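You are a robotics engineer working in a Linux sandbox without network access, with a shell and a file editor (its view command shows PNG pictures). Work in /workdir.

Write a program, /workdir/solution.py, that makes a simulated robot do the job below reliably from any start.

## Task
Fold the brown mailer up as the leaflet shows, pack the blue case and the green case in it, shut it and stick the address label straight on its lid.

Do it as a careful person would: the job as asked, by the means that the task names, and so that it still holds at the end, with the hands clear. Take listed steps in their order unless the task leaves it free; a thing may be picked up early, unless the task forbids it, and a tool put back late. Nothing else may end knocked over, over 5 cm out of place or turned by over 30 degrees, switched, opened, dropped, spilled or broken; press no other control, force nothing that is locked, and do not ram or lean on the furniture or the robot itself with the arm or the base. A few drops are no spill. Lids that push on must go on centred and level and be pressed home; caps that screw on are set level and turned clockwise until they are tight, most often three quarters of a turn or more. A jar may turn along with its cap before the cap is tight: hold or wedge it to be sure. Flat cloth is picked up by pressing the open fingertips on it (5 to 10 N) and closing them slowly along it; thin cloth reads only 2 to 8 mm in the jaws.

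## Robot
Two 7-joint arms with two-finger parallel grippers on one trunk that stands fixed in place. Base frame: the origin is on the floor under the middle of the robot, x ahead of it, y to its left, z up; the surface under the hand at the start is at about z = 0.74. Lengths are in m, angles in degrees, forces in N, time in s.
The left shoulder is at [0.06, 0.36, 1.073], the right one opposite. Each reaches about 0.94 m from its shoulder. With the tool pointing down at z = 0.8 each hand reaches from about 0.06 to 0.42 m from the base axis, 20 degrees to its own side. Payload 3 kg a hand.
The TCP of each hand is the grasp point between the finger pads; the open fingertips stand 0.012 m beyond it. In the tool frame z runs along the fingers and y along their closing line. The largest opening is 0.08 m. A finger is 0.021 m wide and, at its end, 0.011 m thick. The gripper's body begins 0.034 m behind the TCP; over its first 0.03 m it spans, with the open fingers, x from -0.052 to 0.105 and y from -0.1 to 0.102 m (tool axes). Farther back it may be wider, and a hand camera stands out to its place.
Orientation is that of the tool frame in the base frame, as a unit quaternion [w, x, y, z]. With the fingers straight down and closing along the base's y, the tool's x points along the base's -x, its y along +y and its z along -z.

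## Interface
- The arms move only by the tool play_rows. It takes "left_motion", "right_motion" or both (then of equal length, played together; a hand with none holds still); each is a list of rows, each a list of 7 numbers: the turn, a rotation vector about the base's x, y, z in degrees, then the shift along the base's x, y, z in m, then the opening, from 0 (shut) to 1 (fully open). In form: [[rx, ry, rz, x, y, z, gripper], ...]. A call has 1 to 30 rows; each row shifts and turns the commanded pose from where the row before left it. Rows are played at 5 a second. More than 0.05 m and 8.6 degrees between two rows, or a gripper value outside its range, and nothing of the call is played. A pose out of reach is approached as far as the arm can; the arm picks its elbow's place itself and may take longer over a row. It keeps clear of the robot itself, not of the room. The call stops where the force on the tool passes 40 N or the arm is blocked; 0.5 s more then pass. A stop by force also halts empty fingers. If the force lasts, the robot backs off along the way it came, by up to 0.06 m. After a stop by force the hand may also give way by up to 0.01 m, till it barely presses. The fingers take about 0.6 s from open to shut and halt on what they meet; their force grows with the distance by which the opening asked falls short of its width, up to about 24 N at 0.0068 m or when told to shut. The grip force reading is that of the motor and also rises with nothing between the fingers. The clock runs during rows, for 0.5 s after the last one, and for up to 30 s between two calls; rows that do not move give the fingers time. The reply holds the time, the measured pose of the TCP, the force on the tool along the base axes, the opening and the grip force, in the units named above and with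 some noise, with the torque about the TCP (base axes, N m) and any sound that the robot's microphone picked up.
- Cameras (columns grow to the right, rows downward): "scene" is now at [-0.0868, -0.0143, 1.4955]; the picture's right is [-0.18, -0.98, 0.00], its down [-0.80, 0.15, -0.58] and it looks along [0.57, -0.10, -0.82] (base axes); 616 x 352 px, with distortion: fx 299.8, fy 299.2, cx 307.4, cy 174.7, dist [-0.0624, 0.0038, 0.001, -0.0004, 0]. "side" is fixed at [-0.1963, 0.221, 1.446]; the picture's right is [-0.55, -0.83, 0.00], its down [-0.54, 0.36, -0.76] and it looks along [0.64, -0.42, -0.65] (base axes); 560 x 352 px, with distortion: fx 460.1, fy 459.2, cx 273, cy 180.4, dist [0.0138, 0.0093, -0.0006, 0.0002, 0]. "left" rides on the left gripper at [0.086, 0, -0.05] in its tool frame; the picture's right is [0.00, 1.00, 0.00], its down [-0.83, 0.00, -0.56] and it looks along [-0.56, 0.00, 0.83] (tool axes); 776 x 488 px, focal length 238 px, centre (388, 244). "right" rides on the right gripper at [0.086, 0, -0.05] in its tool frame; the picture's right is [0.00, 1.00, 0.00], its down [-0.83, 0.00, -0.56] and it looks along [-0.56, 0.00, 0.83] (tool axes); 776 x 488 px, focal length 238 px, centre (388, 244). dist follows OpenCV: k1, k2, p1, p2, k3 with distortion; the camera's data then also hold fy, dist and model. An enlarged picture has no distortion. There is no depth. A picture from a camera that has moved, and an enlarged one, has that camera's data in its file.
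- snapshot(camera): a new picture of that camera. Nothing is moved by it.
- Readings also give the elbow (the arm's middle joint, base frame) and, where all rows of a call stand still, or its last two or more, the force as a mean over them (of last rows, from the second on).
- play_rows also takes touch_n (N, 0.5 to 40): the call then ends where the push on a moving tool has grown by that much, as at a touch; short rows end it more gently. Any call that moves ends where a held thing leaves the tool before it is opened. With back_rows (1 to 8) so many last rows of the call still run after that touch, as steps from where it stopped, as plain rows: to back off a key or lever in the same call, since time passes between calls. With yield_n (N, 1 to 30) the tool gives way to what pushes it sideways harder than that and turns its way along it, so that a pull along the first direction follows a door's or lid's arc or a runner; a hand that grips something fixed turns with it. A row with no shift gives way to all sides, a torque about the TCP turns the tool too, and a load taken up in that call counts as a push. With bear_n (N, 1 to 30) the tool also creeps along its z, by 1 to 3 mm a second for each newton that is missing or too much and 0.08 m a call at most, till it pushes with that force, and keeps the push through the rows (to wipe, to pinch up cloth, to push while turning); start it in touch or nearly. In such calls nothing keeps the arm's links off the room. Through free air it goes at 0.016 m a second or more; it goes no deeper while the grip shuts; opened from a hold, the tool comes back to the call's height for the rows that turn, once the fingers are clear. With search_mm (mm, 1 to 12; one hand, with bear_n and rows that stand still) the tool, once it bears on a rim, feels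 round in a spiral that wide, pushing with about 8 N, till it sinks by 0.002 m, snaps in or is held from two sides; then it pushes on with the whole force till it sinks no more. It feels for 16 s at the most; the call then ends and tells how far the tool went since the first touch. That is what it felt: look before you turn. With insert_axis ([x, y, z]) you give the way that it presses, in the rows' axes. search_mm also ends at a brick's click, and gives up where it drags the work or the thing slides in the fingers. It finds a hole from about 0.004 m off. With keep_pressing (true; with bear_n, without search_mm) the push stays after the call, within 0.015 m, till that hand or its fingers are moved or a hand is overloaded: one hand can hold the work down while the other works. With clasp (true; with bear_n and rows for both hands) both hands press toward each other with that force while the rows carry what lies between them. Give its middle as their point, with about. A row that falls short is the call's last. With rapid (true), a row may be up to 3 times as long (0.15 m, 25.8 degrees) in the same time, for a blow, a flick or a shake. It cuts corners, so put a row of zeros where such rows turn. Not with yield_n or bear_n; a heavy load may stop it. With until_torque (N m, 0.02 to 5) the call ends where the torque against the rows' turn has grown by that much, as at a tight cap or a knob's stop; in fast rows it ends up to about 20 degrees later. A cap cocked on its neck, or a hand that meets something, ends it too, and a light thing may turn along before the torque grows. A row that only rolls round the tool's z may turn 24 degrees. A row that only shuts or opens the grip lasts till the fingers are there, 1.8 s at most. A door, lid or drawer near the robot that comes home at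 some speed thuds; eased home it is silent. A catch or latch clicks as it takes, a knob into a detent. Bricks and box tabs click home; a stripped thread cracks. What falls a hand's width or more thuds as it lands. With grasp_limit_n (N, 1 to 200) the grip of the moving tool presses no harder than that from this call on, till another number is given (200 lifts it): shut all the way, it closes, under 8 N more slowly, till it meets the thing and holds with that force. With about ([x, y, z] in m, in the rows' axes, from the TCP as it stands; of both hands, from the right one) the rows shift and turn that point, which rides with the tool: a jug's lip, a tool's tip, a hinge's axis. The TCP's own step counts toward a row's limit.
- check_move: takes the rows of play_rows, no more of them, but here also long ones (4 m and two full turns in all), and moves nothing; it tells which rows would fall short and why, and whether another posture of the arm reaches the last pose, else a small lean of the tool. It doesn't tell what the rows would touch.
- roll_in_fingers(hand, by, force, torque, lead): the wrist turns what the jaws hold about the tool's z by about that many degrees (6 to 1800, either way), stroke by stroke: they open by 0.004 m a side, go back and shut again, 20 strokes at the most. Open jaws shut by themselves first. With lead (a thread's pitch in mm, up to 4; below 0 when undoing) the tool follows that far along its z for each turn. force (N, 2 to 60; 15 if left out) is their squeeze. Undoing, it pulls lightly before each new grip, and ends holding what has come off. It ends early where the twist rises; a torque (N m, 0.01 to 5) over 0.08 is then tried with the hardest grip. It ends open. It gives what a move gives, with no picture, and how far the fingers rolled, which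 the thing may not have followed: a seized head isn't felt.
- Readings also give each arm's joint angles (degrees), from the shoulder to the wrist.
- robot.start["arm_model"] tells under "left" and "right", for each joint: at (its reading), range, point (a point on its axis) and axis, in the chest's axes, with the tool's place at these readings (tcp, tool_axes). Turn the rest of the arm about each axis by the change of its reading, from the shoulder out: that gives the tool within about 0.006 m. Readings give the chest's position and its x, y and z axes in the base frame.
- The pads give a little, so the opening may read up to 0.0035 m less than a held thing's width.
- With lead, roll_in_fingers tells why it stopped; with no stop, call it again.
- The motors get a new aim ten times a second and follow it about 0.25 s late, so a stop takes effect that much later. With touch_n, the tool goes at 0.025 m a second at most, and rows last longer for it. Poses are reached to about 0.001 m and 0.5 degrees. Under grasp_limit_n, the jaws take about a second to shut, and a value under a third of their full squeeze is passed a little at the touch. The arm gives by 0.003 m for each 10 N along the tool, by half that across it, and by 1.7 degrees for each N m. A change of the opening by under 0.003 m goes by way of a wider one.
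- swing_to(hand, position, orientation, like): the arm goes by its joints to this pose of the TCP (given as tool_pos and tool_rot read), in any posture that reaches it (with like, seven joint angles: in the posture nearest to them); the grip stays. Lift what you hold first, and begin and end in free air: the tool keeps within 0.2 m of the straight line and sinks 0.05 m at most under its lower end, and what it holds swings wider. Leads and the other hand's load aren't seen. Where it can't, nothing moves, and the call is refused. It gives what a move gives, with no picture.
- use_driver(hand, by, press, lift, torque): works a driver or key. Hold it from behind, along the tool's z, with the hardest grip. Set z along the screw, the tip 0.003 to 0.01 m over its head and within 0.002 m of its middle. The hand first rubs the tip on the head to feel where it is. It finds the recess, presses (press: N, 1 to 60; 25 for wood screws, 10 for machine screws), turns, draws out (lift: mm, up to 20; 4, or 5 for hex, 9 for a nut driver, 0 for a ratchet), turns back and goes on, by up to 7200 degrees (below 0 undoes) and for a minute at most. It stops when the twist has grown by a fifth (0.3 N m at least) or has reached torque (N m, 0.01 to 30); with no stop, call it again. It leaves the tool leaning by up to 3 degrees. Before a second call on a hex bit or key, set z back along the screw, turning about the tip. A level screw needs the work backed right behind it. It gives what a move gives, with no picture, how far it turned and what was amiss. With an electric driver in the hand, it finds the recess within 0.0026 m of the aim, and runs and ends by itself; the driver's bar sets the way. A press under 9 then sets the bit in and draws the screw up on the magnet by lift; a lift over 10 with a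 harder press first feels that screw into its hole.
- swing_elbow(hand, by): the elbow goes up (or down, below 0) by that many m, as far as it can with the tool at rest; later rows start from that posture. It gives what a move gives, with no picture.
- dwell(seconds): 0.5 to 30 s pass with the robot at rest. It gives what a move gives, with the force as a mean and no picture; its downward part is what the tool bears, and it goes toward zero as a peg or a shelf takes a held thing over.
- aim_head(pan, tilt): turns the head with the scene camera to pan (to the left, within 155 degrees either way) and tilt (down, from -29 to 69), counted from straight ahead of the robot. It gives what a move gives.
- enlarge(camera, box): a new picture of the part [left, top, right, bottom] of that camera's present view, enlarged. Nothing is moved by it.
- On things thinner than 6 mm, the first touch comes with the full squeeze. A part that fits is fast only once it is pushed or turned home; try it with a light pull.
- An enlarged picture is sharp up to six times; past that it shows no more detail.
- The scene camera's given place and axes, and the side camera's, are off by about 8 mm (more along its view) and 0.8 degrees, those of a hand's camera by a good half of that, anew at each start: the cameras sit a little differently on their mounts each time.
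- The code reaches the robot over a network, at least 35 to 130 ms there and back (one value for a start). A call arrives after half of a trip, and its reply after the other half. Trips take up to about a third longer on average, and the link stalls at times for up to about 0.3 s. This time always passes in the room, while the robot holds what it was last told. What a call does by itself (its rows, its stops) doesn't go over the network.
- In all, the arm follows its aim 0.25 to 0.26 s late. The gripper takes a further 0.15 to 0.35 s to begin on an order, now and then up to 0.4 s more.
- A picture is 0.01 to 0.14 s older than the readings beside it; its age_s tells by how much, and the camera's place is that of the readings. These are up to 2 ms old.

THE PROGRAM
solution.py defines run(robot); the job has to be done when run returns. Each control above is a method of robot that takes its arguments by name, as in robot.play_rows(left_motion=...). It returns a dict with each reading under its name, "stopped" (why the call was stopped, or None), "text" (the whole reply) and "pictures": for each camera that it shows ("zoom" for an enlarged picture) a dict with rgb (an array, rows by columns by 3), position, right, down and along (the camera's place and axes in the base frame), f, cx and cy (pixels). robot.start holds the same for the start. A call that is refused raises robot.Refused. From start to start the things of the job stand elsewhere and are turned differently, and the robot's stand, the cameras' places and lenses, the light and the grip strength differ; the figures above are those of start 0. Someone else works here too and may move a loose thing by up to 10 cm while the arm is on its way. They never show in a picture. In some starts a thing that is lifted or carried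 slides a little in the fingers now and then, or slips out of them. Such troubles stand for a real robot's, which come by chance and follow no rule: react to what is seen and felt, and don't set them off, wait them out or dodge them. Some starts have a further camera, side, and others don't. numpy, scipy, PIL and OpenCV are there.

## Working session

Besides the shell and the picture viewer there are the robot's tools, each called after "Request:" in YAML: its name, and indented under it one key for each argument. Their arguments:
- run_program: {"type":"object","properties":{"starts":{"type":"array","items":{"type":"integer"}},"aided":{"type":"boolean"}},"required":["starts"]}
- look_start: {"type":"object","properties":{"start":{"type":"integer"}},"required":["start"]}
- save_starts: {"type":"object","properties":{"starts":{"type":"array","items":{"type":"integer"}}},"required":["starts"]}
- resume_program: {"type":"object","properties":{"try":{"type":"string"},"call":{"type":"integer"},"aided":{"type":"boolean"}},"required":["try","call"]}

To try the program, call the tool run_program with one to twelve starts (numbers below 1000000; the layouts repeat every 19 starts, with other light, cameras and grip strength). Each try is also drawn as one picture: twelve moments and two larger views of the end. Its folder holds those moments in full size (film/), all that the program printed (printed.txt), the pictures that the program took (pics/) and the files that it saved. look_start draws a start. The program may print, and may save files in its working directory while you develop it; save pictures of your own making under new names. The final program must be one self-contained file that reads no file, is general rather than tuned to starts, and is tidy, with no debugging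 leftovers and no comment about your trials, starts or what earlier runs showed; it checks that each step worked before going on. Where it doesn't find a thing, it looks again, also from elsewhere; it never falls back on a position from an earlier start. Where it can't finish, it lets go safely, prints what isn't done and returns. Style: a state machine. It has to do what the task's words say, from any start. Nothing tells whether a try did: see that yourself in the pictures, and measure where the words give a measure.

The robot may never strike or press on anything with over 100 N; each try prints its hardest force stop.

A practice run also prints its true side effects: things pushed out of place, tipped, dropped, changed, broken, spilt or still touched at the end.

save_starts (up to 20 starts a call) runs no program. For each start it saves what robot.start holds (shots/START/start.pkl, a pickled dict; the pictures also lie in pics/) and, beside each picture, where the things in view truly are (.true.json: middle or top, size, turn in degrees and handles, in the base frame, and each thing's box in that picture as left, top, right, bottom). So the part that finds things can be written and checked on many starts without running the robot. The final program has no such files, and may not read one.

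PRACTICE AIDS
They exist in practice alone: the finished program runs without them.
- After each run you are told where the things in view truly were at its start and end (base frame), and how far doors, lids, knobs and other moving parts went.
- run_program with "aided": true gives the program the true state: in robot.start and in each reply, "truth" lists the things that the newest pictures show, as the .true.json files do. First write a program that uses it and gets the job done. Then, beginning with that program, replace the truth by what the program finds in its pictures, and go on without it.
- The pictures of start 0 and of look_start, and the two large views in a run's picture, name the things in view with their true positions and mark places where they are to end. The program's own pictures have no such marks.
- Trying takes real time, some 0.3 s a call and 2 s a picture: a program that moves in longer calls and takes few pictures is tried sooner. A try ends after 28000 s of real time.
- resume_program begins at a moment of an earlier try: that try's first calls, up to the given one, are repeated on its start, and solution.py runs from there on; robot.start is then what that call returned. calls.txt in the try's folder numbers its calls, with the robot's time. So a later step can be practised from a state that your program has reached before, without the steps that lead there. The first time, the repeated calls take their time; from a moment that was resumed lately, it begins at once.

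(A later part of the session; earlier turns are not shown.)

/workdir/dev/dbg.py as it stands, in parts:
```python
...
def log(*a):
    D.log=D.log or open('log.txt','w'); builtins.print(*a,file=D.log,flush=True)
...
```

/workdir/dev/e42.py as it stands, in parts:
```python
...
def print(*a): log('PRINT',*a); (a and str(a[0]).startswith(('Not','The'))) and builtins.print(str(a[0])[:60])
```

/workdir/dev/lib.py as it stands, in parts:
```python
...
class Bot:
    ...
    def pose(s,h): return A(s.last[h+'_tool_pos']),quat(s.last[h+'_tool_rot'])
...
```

View /workdir/runs/064_start13/film.png

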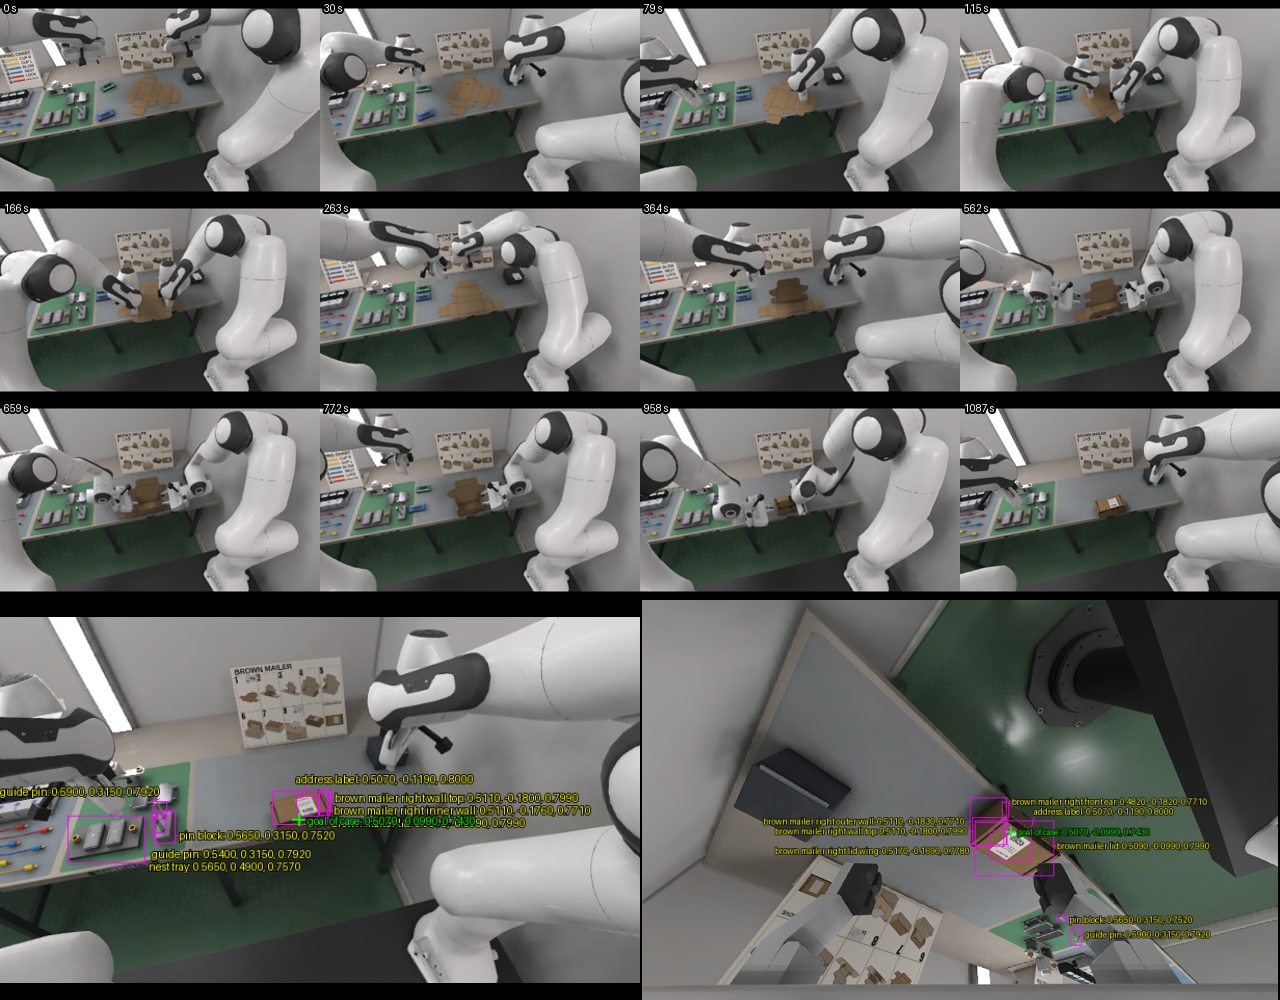

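```bash
cd /workdir; for k in 13 2 11; do echo "== $k"; grep -E "PRINT|PEEK|walls" runs/064_start$k/log.txt | sed 's/^PRINT //' | cut -c1-230; done
```

```text
== 13
SURVEY t7 #7 @671 -94 155 
CLEAR t50 #55 @671 -94 155 
ARRANGE t167 #135 @520 -106 -93 
FRONT_FLAP t218 #174 @530 -109 -90 fw=36
TUCK_FLAP t248 #194 @521 -107 -93 tuck=36
BACK_WALL t252 #196 @521 -107 -93 
Trouble standing the back wall up: the left hand was stopped: out of reach
BACK_WALL t296 #231 @521 -106 -93 
Trouble standing the back wall up: the right hand was stopped: stopped in row 1 (right hand): the held thing left the tool; the commanded pose is now the measured one
BACK_WALL t350 #267 @521 -106 -93 bw=85 lid=6 lbe=-12 rbe=-12
  walls 84.5 80.0
FRONT_WALL t412 #314 @524 -77 -90 fw=84 bw=80 lfe=-14 rfe=-14
  walls 84.5 80.0
  walls 84.5 80.0
RIGHT_EARS t449 #354 @513 -77 -94 lbe=-8 rfe=90 rbe=95 rlw=4
RIGHT_FLAP t478 #374 @514 -77 -94 rwt=10 riw=24
  PEEK over [74.7 -9.3 60. ] F [1.2 0.5 2.5] rwt=30 rbe=95 rlw=2 lbe=-3 riw=75 fw=83 rfe=90 row=90
  PEEK shut [ 78.5 -11.3  34.9] F [ 3.2 -1.7  0. ] rwt=57 rbe=90 rlw=2 lbe=-4 riw=123 fw=84 rfe=90 row=90
  PEEK shut [ 79.2 -10.3  33. ] F [ 2.4 -1.6  1.5] rwt=59 rbe=90 rlw=2 lbe=-4 riw=120 fw=84 rfe=90 row=90
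RIGHT_WALL t544 #419 @518 -95 -90 bw=88 lbe=-4 rbe=90 row=90 rwt=59 riw=120
  PEEK square 5 [-25.4 -57.9  55. ] F [ 1.2 -2.  -0.6] rwt=91 rbe=90 rlw=3 lid=3 riw=89 fw=91 rfe=90 row=90 bw=88 lfe=-14
  PEEK square 10 [-24.7 -50.5  55.3] F [ 4.2 -8.6  2.1] rwt=91 rbe=90 rlw=3 lid=3 riw=89 fw=91 rfe=90 row=90 bw=88 lfe=-14
  PEEK square 16 [-24.7   9.8  54.9] F [ 0.5  0.6 -0.3] rwt=90 rbe=90 lid=3 rlw=3 riw=89 fw=91 row=90 rfe=89 bw=88 lfe=-14
  walls 91.3 87.8
SQUARE t586 #454 @589 -72 -84 fw=91 lbe=-9 rwt=90 riw=89
  walls 84.9 86.5
  walls 84.9 84.8
LEFT_EARS t664 #527 @517 -98 -85 fw=85 lfe=89 lbe=92 rwt=95 riw=85
LEFT_FLAP t696 #548 @518 -99 -86 lwt=9 liw=24
  PEEK over [ 76.4 -10.   58.6] F [ 0.7 -0.1  1.6] liw=78 rwt=95 rbe=89 rlw=2 lwt=27 riw=84 lbe=92 row=90 rfe=89 lfe=90 low=90
  PEEK shut [80.7 -9.2 35.4] F [ 1.1 -0.   1.7] liw=122 rwt=95 rbe=89 rlw=2 lwt=57 lbe=90 riw=84 row=90 rfe=89 lfe=90 low=90
  PEEK shut [79.8 -8.7 31.4] F [ 2.2 -0.3 -0.8] liw=109 rwt=95 rbe=89 rlw=2 lwt=71 lbe=89 riw=84 row=90 rfe=89 lfe=89 low=90
LEFT_WALL t746 #586 @518 -99 -86 low=90 lwt=71 liw=109
PACK t763 #604 @518 -99 -86 
Trouble packing the cases: the case is not between the fingers
  cases {(-277.0, 250.0, 8.0, -3, 0), (2.0, -3.0, 11.0, -4, 0)}
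  cases {(2.0, -3.0, 11.0, -4, 0), (4.0, 2.0, 27.0, -2, 0)}
PACK t838 #668 @520 -100 -87 bw=85 lid=-17 lwt=91
LEFT_WING t864 #683 @512 -97 -81 lid=-5 llw=102
RIGHT_WING t901 #723 @509 -101 -85 lwt=95 liw=85 rlw=94
TUCK t937 #755 @515 -100 -85 lid=-12 tuck=53
  PEEK down [ 37.8 -20.1  82.4] F [ 0.8 -1.5  7.9] rwt=93 rlw=94 lid=67 lwt=94 riw=86 fw=85 rfe=89 tuck=111 row=90 llw=101 lfe=89
  PEEK freed [ 37.2 -32.1  82.1] F [ 0.5 -0.3  3.5] rwt=92 rlw=94 lid=62 lwt=92 riw=87 fw=83 rfe=89 tuck=113 llw=101 row=90 lfe=89
  PEEK home [ 36.2 -29.5  80.4] F [ 0.7 -2.1  5.2] rwt=92 rlw=94 lid=88 lwt=92 riw=87 fw=83 rfe=89 tuck=91 row=90 lfe=89 low=90
  PEEK pressed [ 37.3 -29.2  77.9] F [ 1.1 -1.9  8.1] rwt=92 rlw=94 lid=92 rbe=89 lwt=92 riw=87 fw=83 rfe=89 tuck=88 row=90 lfe=89
  walls 82.9 84.0
SHUT t973 #799 @500 -101 -84 lid=92 tuck=88
LABEL t1029 #836 @500 -101 -84 bw=91
  label [20.  -1.1 59. ] 0.0 3
PRESS t1083 #872 @503 -100 -84 tuck=84
The mailer is folded, packed, shut and labelled.
== 2
SURVEY t7 #7 @560 -100 -161 
CLEAR t47 #55 @560 -100 -161 
ARRANGE t126 #106 @414 -16 -90 
FRONT_FLAP t170 #143 @420 -16 -89 fw=38
TUCK_FLAP t200 #164 @418 -15 -91 
Trouble raising the tuck flap: the tuck flap stands at only 1 degrees
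TUCK_FLAP t232 #187 @414 -15 -91 tuck=37
BACK_WALL t298 #236 @414 -14 -92 bw=85 lid=5 lbe=-12 rbe=-12
  walls 83.9 81.5
FRONT_WALL t357 #283 @466 -35 -93 fw=84 bw=82 lfe=-13 rfe=-13
  walls 83.8 80.6
  walls 83.8 80.6
RIGHT_EARS t427 #359 @460 -32 -95 lbe=-9 rfe=90 rbe=94 rlw=6
RIGHT_FLAP t454 #379 @461 -32 -94 rwt=8 riw=26
  PEEK over [85.3 -4.5 70.4] F [25.1 -4.6 21.8] rlw=30 bw=83 row=82 rwt=29 lbe=-7 rfe=90 rbe=94 riw=64
RIGHT_WALL t485 #406 @467 -53 -89 row=82 rwt=29 riw=64 rlw=30
Trouble rolling the right side in: the right hand was stopped: stopped in row 4 (right hand): the force on the tool passed its limit at 44 N (the readings are from after the stop); the commanded pose is now the measured one
  PEEK over [76.2 -8.4 60.7] F [ 5.4 -1.3  2.6] rlw=15 row=68 rwt=-4 fw=83 lbe=-8 rfe=90 rbe=94 riw=76
RIGHT_WALL t501 #419 @474 -44 -86 bw=86 row=68 rwt=-4 riw=76 rlw=15
Trouble rolling the right side in: the right hand was stopped: stopped in row 8 (right hand): the force on the tool passed its limit at 41 N (the readings are from after the stop); the commanded pose is now the measured one
  PEEK over [78.  -8.1 62.5] F [ 7.8 -1.4  6.4] rlw=12 row=69 rwt=-5 fw=83 lbe=-7 rfe=90 rbe=94 riw=75
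  PEEK shut [ 80.7 -10.9  40.1] F [ 5.  -4.4 13.8] rlw=8 row=64 rwt=21 fw=83 lbe=-6 rfe=90 rbe=94 riw=89
  PEEK shut [79.1 -9.8 32.2] F [ 0.6  0.2 -3.4] rlw=7 row=69 rwt=-22 fw=83 lbe=-7 rbe=94 rfe=85 riw=135
  PEEK shut [79.2 -9.5 30.9] F [ 0.2  0.3 -1.8] rlw=7 row=69 rwt=-21 fw=84 lbe=-8 rbe=94 rfe=85 riw=135
RIGHT_WALL t556 #463 @477 -38 -87 row=57 rwt=4 riw=80
Trouble rolling the right side in: the tab did not click home
  PEEK over [76.2 -9.3 63.1] F [4.9 1.3 6.2] rlw=14 row=67 rwt=-10 fw=84 lbe=-7 rfe=87 rbe=94 riw=89
  PEEK shut [ 78.4 -10.1  36.4] F [-1.6 -3.4  6.8] rlw=8 row=68 rwt=-4 fw=84 lbe=-7 rfe=85 rbe=94 riw=120
  PEEK shut [ 79.6 -11.4  32.8] F [ 0.1 -0.2 -1.4] rlw=8 row=69 rwt=-22 fw=84 lbe=-8 rbe=94 rfe=85 riw=136
  PEEK shut [ 81.7 -10.1  31.8] F [ 0.1 -0.8 -0.5] rlw=7 row=68 rwt=-22 fw=85 lbe=-8 rbe=94 rfe=85 riw=136
RIGHT_WALL t612 #507 @477 -38 -87 
Trouble rolling the right side in: the tab did not click home
Not done: rolling the right side in; setting the front wall upright; folding the left ears in; raising the left side; rolling the left side in; packing the cases; folding the lid's left wing; folding the lid's right wing; creasing
== 11
SURVEY t7 #7 @574 -162 -42 
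CLEAR t48 #55 @574 -162 -42 
ARRANGE t114 #104 @496 -29 -90 
FRONT_FLAP t162 #142 @504 -31 -87 fw=36
TUCK_FLAP t195 #164 @501 -28 -89 
Trouble raising the tuck flap: the tuck flap stands at only 1 degrees
TUCK_FLAP t227 #187 @498 -28 -89 tuck=37
BACK_WALL t291 #236 @497 -29 -90 bw=85 lid=5 lbe=-12 rbe=-12
  walls 84.2 81.5
FRONT_WALL t348 #283 @505 -19 -89 fw=84 bw=82 lfe=-14 rfe=-14
  walls 84.2 81.5
  walls 84.2 81.5
RIGHT_EARS t382 #323 @501 -12 -91 rfe=89 rbe=56
Trouble folding the right ears in: the right back ear stands at only 56 degrees
  walls 84.2 84.9
RIGHT_EARS t402 #348 @491 -14 -95 bw=85 lbe=-8 rbe=95 rlw=5
RIGHT_FLAP t434 #370 @492 -15 -94 rwt=8 riw=25
  PEEK over [86.  -4.7 70.6] F [24.5 -4.1 19.8] riw=71 rfe=89 rwt=28 rlw=29 bw=84 rbe=95 row=76 lbe=-12
RIGHT_WALL t468 #397 @504 -38 -84 lbe=-12 row=76 rwt=28 riw=71 rlw=29
Trouble rolling the right side in: the right hand was stopped: stopped in row 8 (right hand): the force on the tool passed its limit at 40 N (the readings are from after the stop); the commanded pose is now the measured one
  PEEK over [79.2 -9.8 60.1] F [ 8.6 -3.1  4.3] riw=103 rfe=89 rwt=17 rlw=102 rbe=92 row=88 lbe=-29 fw=67
  PEEK shut [86.9 -7.  42.4] F [17.  -3.6 17.6] riw=128 rfe=90 rwt=41 rlw=95 rbe=90 row=90 lbe=-32 fw=65
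  PEEK shut [87.1 -8.7 40.9] F [20.9 -9.7 17.8] riw=131 rfe=90 rwt=29 rlw=92 rbe=90 row=90 lbe=-30 fw=57
  PEEK shut [88.  -9.9 38.5] F [ 22.3 -12.2  19.7] riw=115 rfe=89 rwt=23 rlw=91 rbe=92 row=87 lbe=-30 fw=49
RIGHT_WALL t522 #440 @535 -35 -66 fw=78 lbe=-27 rbe=88 row=56 rwt=22 riw=95 rlw=72
Trouble rolling the right side in: the tab did not click home
RIGHT_WALL t534 #450 @528 -34 -71 lbe=-23
Trouble rolling the right side in: the right hand was stopped: stopped in row 3 (right hand): the force on the tool passed its limit at 46 N (the readings are from after the stop); the commanded pose is now the measured one
RIGHT_WALL t545 #460 @525 -32 -73 rlw=69
Trouble rolling the right side in: the right hand was stopped: stopped in row 3 (right hand): the force on the tool passed its limit at 46 N (the readings are from after the stop); the commanded pose is now the measured one
Not done: rolling the right side in; setting the front wall upright; folding the left ears in; raising the left side; rolling the left side in; packing the cases; folding the lid's left wing; folding the lid's right wing; creasing
```

```bash
cd /workdir; grep -A12 -m1 "===== RIGHT_WALL" runs/064_start8/log.txt | cut -c1-420; echo; grep -A12 -m1 "===== RIGHT_WALL" runs/064_start13/log.txt | cut -c1-300;  echo; grep -A6 -m1 "===== BACK_WALL" runs/064_start8/log.txt | cut -c1-600
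```

```text
===== RIGHT_WALL call 324
325 t401 let_go:538<hold_back_wall:523 L p[-164   -4   64] F[0 0 0] w68.2
326 t404 rise:451<fly_over:455 L p[-165   -4  251] F[ 0 -1 -1] w56.2
327 t408 swing:226<fly_over:456 L p[-160   50  252] F[0 0 0] w56.2 q[ -8   8  18 133  76  68  48]
328 t411 travel:460<hold_back_wall:524 L p[-155   52   76] F[0 0 1] w56.2 q[-10  34  21 126  77  57  30] R p[158   0  89] F[-1  0  0] w60.3 q[ 11  10  11 152   6  17  21] left joints allow a turn about the tool's z of: [240.0, -90.0] the left wrist leant on something, up to 35 N stops so far: 1 stopped in row 5 (left hand): the arm was blocked (hand on something outside); the commanded pose is now the measured one
PRINT RIGHT_WALL t411 #328 @467 -37 -94 
PRINT Trouble rolling the right side in: the left hand was stopped: stopped in row 5 (left hand): the arm was blocked (hand on something outside); the commanded pose is now the measured one
329 t412 draw_off:482<recover:1045 L p[-155   52   76] F[0 0 0] w63.9
330 t414 draw_off:482<recover:1045 L p[-202   53   95] F[ 0 -1  0] w63.9
331 t416 draw_off:482<recover:1045 L p[-200   53  126] F[0 0 0] w63.9
332 t417 draw_off:482<recover:1045 R p[158   0  89] F[0 0 0] w68.6
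333 t419 draw_off:482<recover:1045 R p[162   0 139] F[0 1 0] w68.6
334 t420 draw_off:482<recover:1045 R p[162  -1 169] F[-1  0  0] w68.6

===== RIGHT_WALL call 374
375 t479 let_go:538<hold_back_wall:523 L p[-165   -5   63] F[-1  0  0] w68.0
376 t482 rise:451<fly_over:455 L p[-163   -2  251] F[0 0 0] w56.0
377 t487 swing:226<fly_over:456 L p[-159   50  252] F[0 1 0] w56.0 q[-12  17  27 123  74  63  53]
378 t488 travel:460<hold_back_wall:524 L p[-158   48   50] F[0 0 0] w56.0
   look 514 -77 yaw -93.7 tilt 0 fw=84 bw=80 lid=5 lfe=-14 lbe=-8 rfe=90 rbe=95 rwt=10 riw=24 rlw=4 stale: fw bw lid tuck lfe
STALE back wall
385 t491 hold_back_wall:527<roll_side:1196 L p[-81  51  45] F[0 0 1] w56.0
386 t493 pinch:608<hold_back_wall:529 L p[-79  52  45] F[ 0 -1  3] w2.5
387 t494 hold_back_wall:530<roll_side:1196 L p[-79  48  47] F[0 1 4] w2.5
388 t498 rise:451<fly_over:455 R p[160  -2 251] F[0 0 0] w0.0
389 t499 swing:226<fly_over:456 R p[222 -13 252] F[1 1 0] w0.0 q[  9 -17  -2 152  10  37   2]
390 t501 travel:460<roll_side:696 R p[220 -12  90] F[0 0 1] w0.0

===== BACK_WALL call 159
160 t192 let_go:538<hold:502 L p[-96  53  62] F[ 0 -1  0] w76.2
161 t193 rise:451<fly_over:455 L p[-99  49 172] F[ 1  1 -1] w76.2 left hand out of reach, approached as far as the arm can: row 4 (row 4: the arm would meet the other arm; short by 0.037 m and 0.0 degrees)
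PRINT BACK_WALL t193 #161 @470 -103 -89 
PRINT Trouble standing the back wall up: the left hand was stopped: out of reach
162 t194 draw_off:482<recover:1045 L p[-97  48 173] F[0 0 1] w79.8
163 t196 draw_off:482<recover:1045 L p[-123   52  217] F[0 0 1] w79.8
```

```bash
cd /workdir; cat > dev/sec.sh <<'E'
#!/bin/bash
# sec.sh run start STATE nth : one section of a log
awk -v s="===== $3 " -v n="${4:-1}" 'index($0,"=====")==1{on=0; if(index($0,s)==1){c++; if(c==n||n==0) on=1}} on' /workdir/runs/$1_start$2/log.txt | grep -v -E "STALE|^PRINT [A-Z_]+ t" | sed 's/<[a-z_]*:[0-9]*//; s/ stale:.*//; s/; the commanded pose.*//; s/(the readings are from after the stop)//' | cut -c1-${5:-200}
E
chmod +x dev/sec.sh; dev/sec.sh 064 9 FRONT_FLAP 1 | tail -13; dev/sec.sh 064 9 FRONT_FLAP 2 | tail -11; dev/sec.sh 064 13 FRONT_FLAP 1 | tail -12;  dev/sec.sh 064 8 TUCK_FLAP 1 | tail -12; dev/sec.sh 064 8 TUCK_FLAP 2 | tail -13; grep -i "heard" runs/064_start13/log.txt | cut -c1-200
```

```text
   look 367 -58 yaw -86.7 tilt 0 
172 t216 raise_flap:568 L p[ -57 -118   29] F[0 0 0] w0.0
173 t218 land:486 L p[ -60 -119   15] F[1 0 1] w0.0
174 t220 bear:437 L p[ -60 -120    6] F[0 1 0] w0.0
175 t221 raise_flap:571 L p[ -59 -119   12] F[ 0 -1  0] w0.0
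176 t223 bear:437 L p[ -60 -114   12] F[ 0 -7 -1] w0.0
177 t225 bear:437 L p[ -60 -114   12] F[-1 -4  0] w0.0
178 t226 bear:437 L p[ -60 -114   12] F[ 1 -6  0] w0.0
179 t230 raise_flap:586 L p[-60 -89  38] F[ 0  0 -1] w0.0
PRINT Trouble raising the front wall: the front wall slipped off the finger
180 t231 draw_off:482 L p[-60 -89  38] F[-1 -1 -1] w8.1
181 t233 draw_off:482 L p[-59 -88  88] F[-2  0 -1] w8.1
182 t235 draw_off:482 L p[-60 -87 120] F[-1  0  0] w8.1
191 t246 bear:437 L p[-60 -81  12] F[-1 -1  4] w60.1
192 t248 raise_flap:571 L p[-60 -81  13] F[0 0 0] w60.0
193 t250 bear:437 L p[-59 -77  14] F[ 1 -6  1] w60.9
194 t252 bear:437 L p[-59 -77  14] F[ 2 -2 -1] w60.6
195 t253 bear:437 L p[-59 -77  14] F[ 1 -4  5] w60.6
196 t255 bear:437 L p[-59 -77  14] F[ 1 -5  4] w60.5
197 t258 raise_flap:586 L p[-60 -52  40] F[ 0 -1 -1] w59.9
PRINT Trouble raising the front wall: the front wall slipped off the finger
198 t259 draw_off:482 L p[-60 -51  39] F[1 0 0] w67.8
199 t261 draw_off:482 L p[-60 -54  88] F[0 1 0] w67.8
200 t262 draw_off:482 L p[-62 -56 118] F[0 0 0] w67.8
161 t198 bear:437 R p[ 59 -81  13] F[ 1 -1  3] w59.5
162 t199 raise_flap:571 R p[ 59 -81  13] F[-1  1  1] w59.6
163 t201 bear:437 R p[ 60 -79  11] F[-1 -1  2] w59.5
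164 t203 bear:437 R p[ 59 -76  12] F[-1 -1  2] w59.5
165 t205 bear:437 R p[ 59 -74  13] F[0 0 1] w59.6
166 t207 bear:437 R p[ 62 -73  13] F[ 2 -4  4] w59.6
167 t209 bear:437 R p[ 62 -73  13] F[-1 -2  3] w59.6
168 t210 bear:437 R p[ 61 -73  13] F[ 2 -7  6] w60.2
169 t214 raise_flap:586 R p[ 60 -66  36] F[ 2 -7 -2] w60.6
170 t217 raise_flap:591 R p[ 60 -19  66] F[-1 -4  2] w60.2
171 t218 raise_flap:592 R p[ 60 -50  82] F[1 0 0] w59.8
   look 530 -109 yaw -90.0 tilt 0 fw=36
127 t145 bear:437 R p[ 32 253  14] F[0 3 0] w0.0
128 t147 bear:437 R p[ 32 253  14] F[1 4 0] w0.0
129 t149 bear:437 R p[ 32 252  11] F[0 2 4] w0.0
130 t150 bear:437 R p[ 33 252  11] F[1 6 4] w0.0
131 t154 raise_flap:586 R p[ 33 244  34] F[ 0 -1  0] w0.0
132 t157 raise_flap:591 R p[ 31 204  58] F[ 0 -1  0] w0.0
133 t159 raise_flap:592 R p[ 32 233  74] F[ 0 -1  0] w0.0
   look 475 -103 yaw -87.4 tilt 0 fw=34
PRINT Trouble raising the tuck flap: the tuck flap stands at only 1 degrees
137 t161 draw_off:482 R p[ 29 236  75] F[0 0 0] w8.1
138 t162 draw_off:482 R p[ 32 234 125] F[ 0  0 -1] w8.1
139 t164 draw_off:482 R p[ 30 235 154] F[ 0  0 -1] w8.1
   look 476 -103 yaw -87.1 tilt 0 fw=34
146 t171 raise_flap:568 R p[ 33 256  28] F[-1  0  1] w0.2
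147 t172 land:486 R p[ 33 257  14] F[1 0 0] w0.2
148 t174 bear:437 R p[ 33 256  11] F[ 1 -4  4] w0.2
149 t175 raise_flap:571 R p[ 33 256  11] F[0 0 0] w0.2
150 t177 bear:437 R p[ 33 253  12] F[1 3 0] w0.2
151 t179 bear:437 R p[ 33 253  12] F[0 4 0] w0.2
152 t181 bear:437 R p[ 33 253  12] F[1 2 5] w0.2
153 t182 bear:437 R p[ 33 253  12] F[1 7 3] w0.2
154 t186 raise_flap:586 R p[ 33 249  34] F[0 7 0] w0.2
155 t189 raise_flap:591 R p[ 33 208  55] F[0 5 1] w0.2
156 t190 raise_flap:592 R p[ 31 236  74] F[1 1 0] w0.2
   look 470 -103 yaw -88.9 tilt 0 fw=34 tuck=36
415 t538 bear:437<latch_side:719 R p[78 -9 25] F[ 3 -7 27] w10.1 heard: click
582 t740 bear:437<latch_side:719 L p[-79  -8  25] F[-8 -5 28] w9.5 heard: click
```

```bash
cd /workdir; ls dev/old; python -c "import mujoco; print(mujoco.__version__)"
```

```text
core.py
dbg.py
e1.py
e10.py
e11.py
e12.py
e13.py
e14.py
e15.py
e16.py
e17.py
e18.py
e19.py
e2.py
e20.py
e21.py
e22.py
e23.py
e24.py
e25.py
e26.py
e27.py
e28.py
e29.py
e3.py
e30.py
e31.py
e4.py
e5.py
e6.py
e7.py
e8.py
e9.py
fold.py
fold_old.py
fold_v2.py
fold_v3.py
kin.py
kin_v1.py
pipe.py
t.py
t1.py
t10.py
t11.py
t12.py
t13.py
t14.py
t2.py
t3.py
t4.py
t5.py
t6.py
t7.py
t8.py
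t9.py
3.10.0
```

```bash
cd /workdir; for k in 13 2 11 16 6 8; do grep -E "bear:437<crease_wall" runs/064_start$k/log.txt | sed 's/bear:437<//' | cut -c1-100 | paste - - ; done; for n in 1 2 3 4; do dev/sec.sh 064 4 FRONT_FLAP $n | grep -A12 "land:" | tail -n +2 | grep -v draw_off | tail -8| cut -c1-160; done; for n in 3 4; do dev/sec.sh 064 9 FRONT_FLAP $n | grep -v draw_off | tail -8; done
```

```text
262 t345 crease_wall:641 R p[32 15 44] F[ 3  1 14] w10.0	263 t348 crease_wall:642 R p[32 15 37] F[ 1 -2 29] w10.0
309 t408 crease_wall:641 R p[ 32 -10  42] F[ 2 -3 12] w10.3	310 t410 crease_wall:642 R p[30 -8 36] F[ 5  1 27] w10.3
231 t293 crease_wall:641 R p[31 13 44] F[ 2  0 14] w9.6	232 t295 crease_wall:642 R p[32 12 38] F[ 4 -3 28] w9.6
278 t353 crease_wall:641 R p[ 31 -11  44] F[ 0 -2 11] w9.5	279 t355 crease_wall:642 R p[30 -8 37] F[ 5  2 28] w9.6
231 t286 crease_wall:641 R p[31 14 44] F[ 1  0 13] w10.0	232 t288 crease_wall:642 R p[31 14 37] F[ 2 -2 26] w10.0
278 t344 crease_wall:641 R p[ 30 -11  43] F[ 0 -3 12] w10.0	279 t346 crease_wall:642 R p[30 -5 37] F[ 2  2 27] w10.0
243 t305 crease_wall:641 R p[33 13 43] F[ 1  2 12] w10.4	244 t308 crease_wall:642 R p[30 14 36] F[ 3 -4 28] w10.4
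291 t369 crease_wall:641 R p[ 29 -11  44] F[ 1 -1 12] w9.1	292 t372 crease_wall:642 R p[30 -7 37] F[ 4  1 28] w9.2
201 t245 crease_wall:641 R p[32 13 43] F[ 5  2 13] w10.3	202 t248 crease_wall:642 R p[30 15 37] F[ 3 -2 27] w10.3
249 t311 crease_wall:641 R p[31 -9 44] F[ 0 -2 12] w9.5	250 t313 crease_wall:642 R p[31 -5 38] F[ 1  2 27] w9.5
211 t262 crease_wall:641 R p[32 15 44] F[ 2  2 12] w10.0	212 t265 crease_wall:642 R p[31 15 36] F[ 1 -3 27] w10.0
258 t328 crease_wall:641 R p[ 31 -11  43] F[ 1 -2 12] w9.0	259 t330 crease_wall:642 R p[32 -8 38] F[ 5  2 27] w9.1
132 t130 rise:451 L p[-306   64  282] F[0 0 0] w0.2
133 t133 swing:226 L p[ -61 -119  252] F[-1  0  0] w0.2 q[  52  -36    3  165    3   52 -129]
134 t135 travel:460 L p[ -59 -118   52] F[1 0 1] w0.2 q[  52    7    4  169    2    5 -128]
   look 357 36 yaw -91.7 tilt 0 
138 t136 raise_flap:568 L p[ -59 -118   29] F[0 1 0] w0.2 q[  52   13    3  167    1    0 -128]
139 t138 land:486 L p[ -60 -118   17] F[ 0 -1  0] w0.2 q[  53   17    2  166    1   -2 -128]
140 t139 bear:437 L p[ -60 -118   13] F[0 0 1] w0.2 q[  53   18    2  166    1   -3 -128] R p[77 50 18] F[1 0 3] w76.1 q[  33   27   10  136  104   18 -148] lef
PRINT Trouble raising the front wall: the left hand was stopped: stopped in row 5 (left hand): the force on the tool passed its limit at 40 N 
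163 t166 raise_flap:571 L p[-59 -81  14] F[-1  0 -1] w59.8 q[ 62  19 -13 164 -16  -5 -26]
164 t168 bear:437 L p[-60 -75  15] F[ 0 -1 -1] w59.6
165 t170 bear:437 L p[-60 -72  14] F[ 0 -3  0] w59.9
166 t172 bear:437 L p[-60 -72  14] F[-2 -4  1] w60.0
167 t173 bear:437 L p[-60 -72  14] F[ 0 -3  4] w59.9
168 t175 bear:437 L p[-60 -72  15] F[ 0 -6  3] w60.5
169 t178 raise_flap:586 L p[-60 -48  42] F[0 0 0] w59.8
PRINT Trouble raising the front wall: the front wall slipped off the finger
181 t195 bear:437 L p[ -60 -120   11] F[0 1 3] w0.0 q[  52   18    4  166    6   -3 -133]
182 t196 raise_flap:571 L p[ -61 -120   13] F[-1  0  0] w0.0 q[  51   18    4  166    6   -3 -133]
183 t198 bear:437 L p[ -61 -113   14] F[ 0 -4  0] w0.0 q[  50   18    4  166    6   -2 -134]
184 t200 bear:437 L p[ -61 -113   14] F[ 0 -4  1] w0.0 q[  50   18    4  166    6   -2 -134]
185 t201 bear:437 L p[ -60 -114   11] F[-1 -4  6] w0.0 q[  51   18    4  166    6   -3 -133]
186 t203 bear:437 L p[ -60 -113   11] F[ 0 -6  6] w0.0 q[  51   18    4  166    6   -3 -134]
187 t206 raise_flap:586 L p[-60 -90  38] F[ 0 -1  0] w0.0 q[  48   12    3  165    4    4 -135]
PRINT Trouble raising the front wall: the front wall slipped off the finger
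200 t223 raise_flap:571 L p[-60 -80  16] F[ 0 -1  0] w59.8
201 t225 bear:437 L p[-60 -73  15] F[ 0 -1  1] w59.8
202 t227 bear:437 L p[-61 -73  15] F[ 0 -2  0] w59.8
203 t228 bear:437 L p[-60 -73  15] F[ 0 -2  5] w60.1
204 t230 bear:437 L p[-61 -72  15] F[-2 -6  5] w60.8
205 t233 raise_flap:586 L p[-61 -50  42] F[1 0 0] w59.3
PRINT Trouble raising the front wall: the front wall slipped off the finger
209 t240 rise:451 L p[-61 -53 252] F[-1  0  0] w79.6
208 t274 land:486 L p[ -60 -119   16] F[0 0 0] w0.0
209 t275 bear:437 L p[ -60 -119    7] F[-1  0  0] w0.0
210 t276 raise_flap:571 L p[ -60 -118   10] F[-1  0  0] w0.0
211 t278 bear:437 L p[ -62 -115   10] F[-1 -4  1] w0.0
212 t280 bear:437 L p[ -62 -115   10] F[-1 -3  1] w0.0
213 t282 bear:437 L p[ -62 -115   10] F[ 1 -9  0] w0.0
214 t285 raise_flap:586 L p[-60 -89  37] F[ 0  0 -1] w0.0
PRINT Trouble raising the front wall: the front wall slipped off the finger
232 t314 raise_flap:586 L p[-59 -51  39] F[0 0 0] w59.7
PRINT Trouble raising the front wall: the front wall slipped off the finger
236 t321 rise:451 L p[-59 -54 250] F[-1  1  0] w80.0
237 t323 swing:226 L p[-394   84  281] F[-1  0  0] w80.0 q[ -7 -28  10 154   6  54 -46]
238 t324 let_go:538 R p[95 50 64] F[ 1  0 -1] w75.9
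239 t326 rise:451 R p[ 98  49 249] F[-1  0  0] w79.7
240 t329 swing:226 R p[286  48 282] F[ 0  0 -1] w79.7 q[ -9 -28  12 154   7  54 -48]
PRINT Not done: raising the front wall; raising the tuck flap; standing the back wall up; standing the front wall up; folding the right ears in; raising the right side; rolling the right side in; sett
```

```bash
cd /workdir; for k in 6 13 16 2 11; do echo "== $k"; dev/sec.sh 064 $k TUCK_FLAP 0 | grep -B2 -A1 "raise_flap:586" | grep -v "^--" | awk '{$1="";$2="";$3=""; print}' | paste - - - -; done; dev/sec.sh 064 13 BACK_WALL 2 | tail -22;  dev/sec.sh 064 13 PACK 1 | tail -12; dev/sec.sh 064 4 ARRANGE 0 | grep -B1 -A1 stopped | cut -c1-330; dev/sec.sh 064 9 ARRANGE 1 | grep -B1 -A1 -E "stopped|reach" | cut -c1-330
```

```text
== 6
   R p[ 33 252 12] F[2 2 4] w0.0	   R p[ 33 252 11] F[3 6 4] w0.0	   R p[ 34 248 35] F[1 9 0] w0.0	   R p[ 32 206 56] F[1 3 2] w0.0
== 13
   R p[ 31 253 12] F[0 0 4] w0.3	   R p[ 33 251 12] F[0 4 2] w0.3	   R p[ 33 248 35] F[-1 7 1] w0.3	   R p[ 32 206 57] F[0 5 2] w0.3
== 16
   R p[ 32 253 12] F[3 2 5] w0.0	   R p[ 33 251 13] F[2 7 2] w0.0	   R p[ 32 245 33] F[-1 0 0] w0.0	   R p[ 33 206 57] F[ 0 -1 -1] w0.0
   R p[ 32 253 12] F[1 0 4] w0.2	   R p[ 32 253 12] F[0 6 2] w0.2	   R p[ 31 242 34] F[1 0 0] w0.2	   R p[ 31 203 56] F[0 0 0] w0.2
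   R p[ 33 214 14] F[0 3 3] w60.2	   R p[ 33 214 14] F[1 5 1] w60.5	   R p[ 33 211 36] F[1 6 0] w60.7	   R p[ 32 170 59] F[-1 3 2] w60.3
== 2
   R p[ 31 251 12] F[0 2 5] w0.0	   R p[ 31 251 12] F[0 6 4] w0.0	   R p[ 32 240 33] F[ 0 0 -1] w0.0	   R p[ 31 201 55] F[-1 -1 0] w0.0
   R p[ 33 253 11] F[2 3 5] w0.1	   R p[ 33 253 11] F[1 6 4] w0.1	   R p[ 35 249 34] F[3 8 0] w0.1	   R p[ 33 207 57] F[0 4 2] w0.1
== 11
   R p[ 33 254 12] F[0 2 5] w0.0	   R p[ 35 252 13] F[3 4 4] w0.0	   R p[ 32 239 34] F[ 1 0 -2] w0.0	   R p[ 33 198 55] F[1 0 0] w0.0
   R p[ 31 253 11] F[0 3 5] w0.0	   R p[ 31 252 11] F[1 6 4] w0.0	   R p[ 33 249 34] F[2 8 0] w0.0	   R p[ 29 208 56] F[0 2 1] w0.0
   look 521 -106 yaw -92.8 tilt 0 fw=36 tuck=36
213 t268 hold:509 L p[-145   -1   33] F[-1 -1 -1] w68.0
214 t270 land:486 L p[-144    0   21] F[-1 -1 -1] w68.0
215 t272 bear:437 L p[-144    0   18] F[ 1 -1  6] w68.0
216 t274 bear:437 L p[-144    0   18] F[-1 -4 12] w68.0
217 t275 bear:437 L p[-144    0   18] F[-1 -6 23] w68.0
218 t277 rise:451 R p[ 24 243 251] F[-1  0  0] w59.8
219 t281 swing:226 R p[ 10 218 253] F[-1  0  0] w59.8 q[  6  33  14  86   2  59 -71]
220 t283 travel:460 R p[  8 217  82] F[0 0 0] w59.8
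   look 521 -106 yaw -93.0 tilt 0 fw=36 tuck=36
224 t284 pinch_tuck:601 R p[ 10 219  36] F[1 0 1] w59.8
225 t286 pinch_tuck:602 R p[ 11 210  18] F[-1  0 -1] w59.8
226 t289 pinch_tuck:603 R p[ 10 186  40] F[0 3 0] w60.4
227 t292 pinch_tuck:604 L p[-144   -1   18] F[ 0 -4 25] w68.0 q[   1   40   32  124   45   11 -112] R p[ 11 190  43] F[0 2 1] w2.9 q[  8  47  12  95   2  35 -72] right joints allow a turn about the to
228 t293 pinch_tuck:604 L p[-144   -1   18] F[ 0 -4 25] w68.0 q[   1   40   32  124   45   11 -112] R p[ 11 191  44] F[-1  2  1] w2.9 q[  8  47  12  94   2  36 -72] right joints allow a turn about the
229 t294 pinch_tuck:604 L p[-144   -1   18] F[ 0 -4 26] w68.0 q[   1   40   32  124   45   11 -112] R p[ 11 191  43] F[0 2 1] w2.9 q[  8  47  12  94   2  36 -72] right joints allow a turn about the to
230 t295 pinch_tuck:604 L p[-144   -1   18] F[ 0 -4 24] w68.0 q[   1   40   32  124   45   11 -112] R p[ 11 191  45] F[1 2 2] w2.8 q[  8  48  12  94   2  36 -72] right joints allow a turn about the to
231 t296 pinch_tuck:604 L p[-144   -1   18] F[ 0 -4 24] w68.0 q[   1   40   32  124   45   11 -112] R p[ 11 191  45] F[0 1 1] w2.8 q[  8  48  12  94   2  36 -72] right joints allow a turn about the to
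PRINT Trouble standing the back wall up: the right hand was stopped: stopped in row 1 (right hand): the held thing left the tool
232 t297 draw_off:482 R p[ 11 191  45] F[0 2 1] w11.1
233 t299 draw_off:482 R p[ 20 192  92] F[0 2 0] w11.0
234 t300 draw_off:482 R p[ 19 192 121] F[0 1 1] w11.1
595 t755 take_case:736 L p[-306  179  253] F[0 0 1] w72.3
   case blue [676. 189. 740.] 90.0 1
598 t757 take_case:737 L p[-306  180  122] F[ 1 -1  1] w72.3
   case blue [676. 189. 740.] 90.0 1
601 t758 take_case:739 L p[-305  179   42] F[ 0  0 -1] w72.3
602 t760 take_case:740 L p[-307  179   18] F[0 1 1] w72.3
603 t762 take_case:741 L p[-306  180   18] F[-1 -1  0] w0.0
604 t763 take_case:742 L p[-307  179   57] F[ 0  1 -1] w0.0
PRINT Trouble packing the cases: the case is not between the fingers
605 t765 draw_off:482 L p[-307  179   57] F[0 0 0] w8.0
606 t766 draw_off:482 L p[-307  179  109] F[ 0  0 -1] w8.0
607 t768 draw_off:482 L p[-306  179  138] F[0 0 0] w8.0
91 t100 swing:226 L p[ -7 194 251] F[0 0 0] w0.0 q[ 20 -16  27 147   9  48 -50]
92 t101 swing:227 L p[-30 140 253] F[0 0 0] w0.0 left hand out of reach, approached as far as the arm can: row 2 (row 2: the arm would meet the other arm; short by 0.01 m and 0.0 degrees)
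PRINT Trouble turning the blank toward the robot: the left hand was stopped: out of reach
93 t103 draw_off:482 L p[-30 140 253] F[0 0 0] w8.0
```

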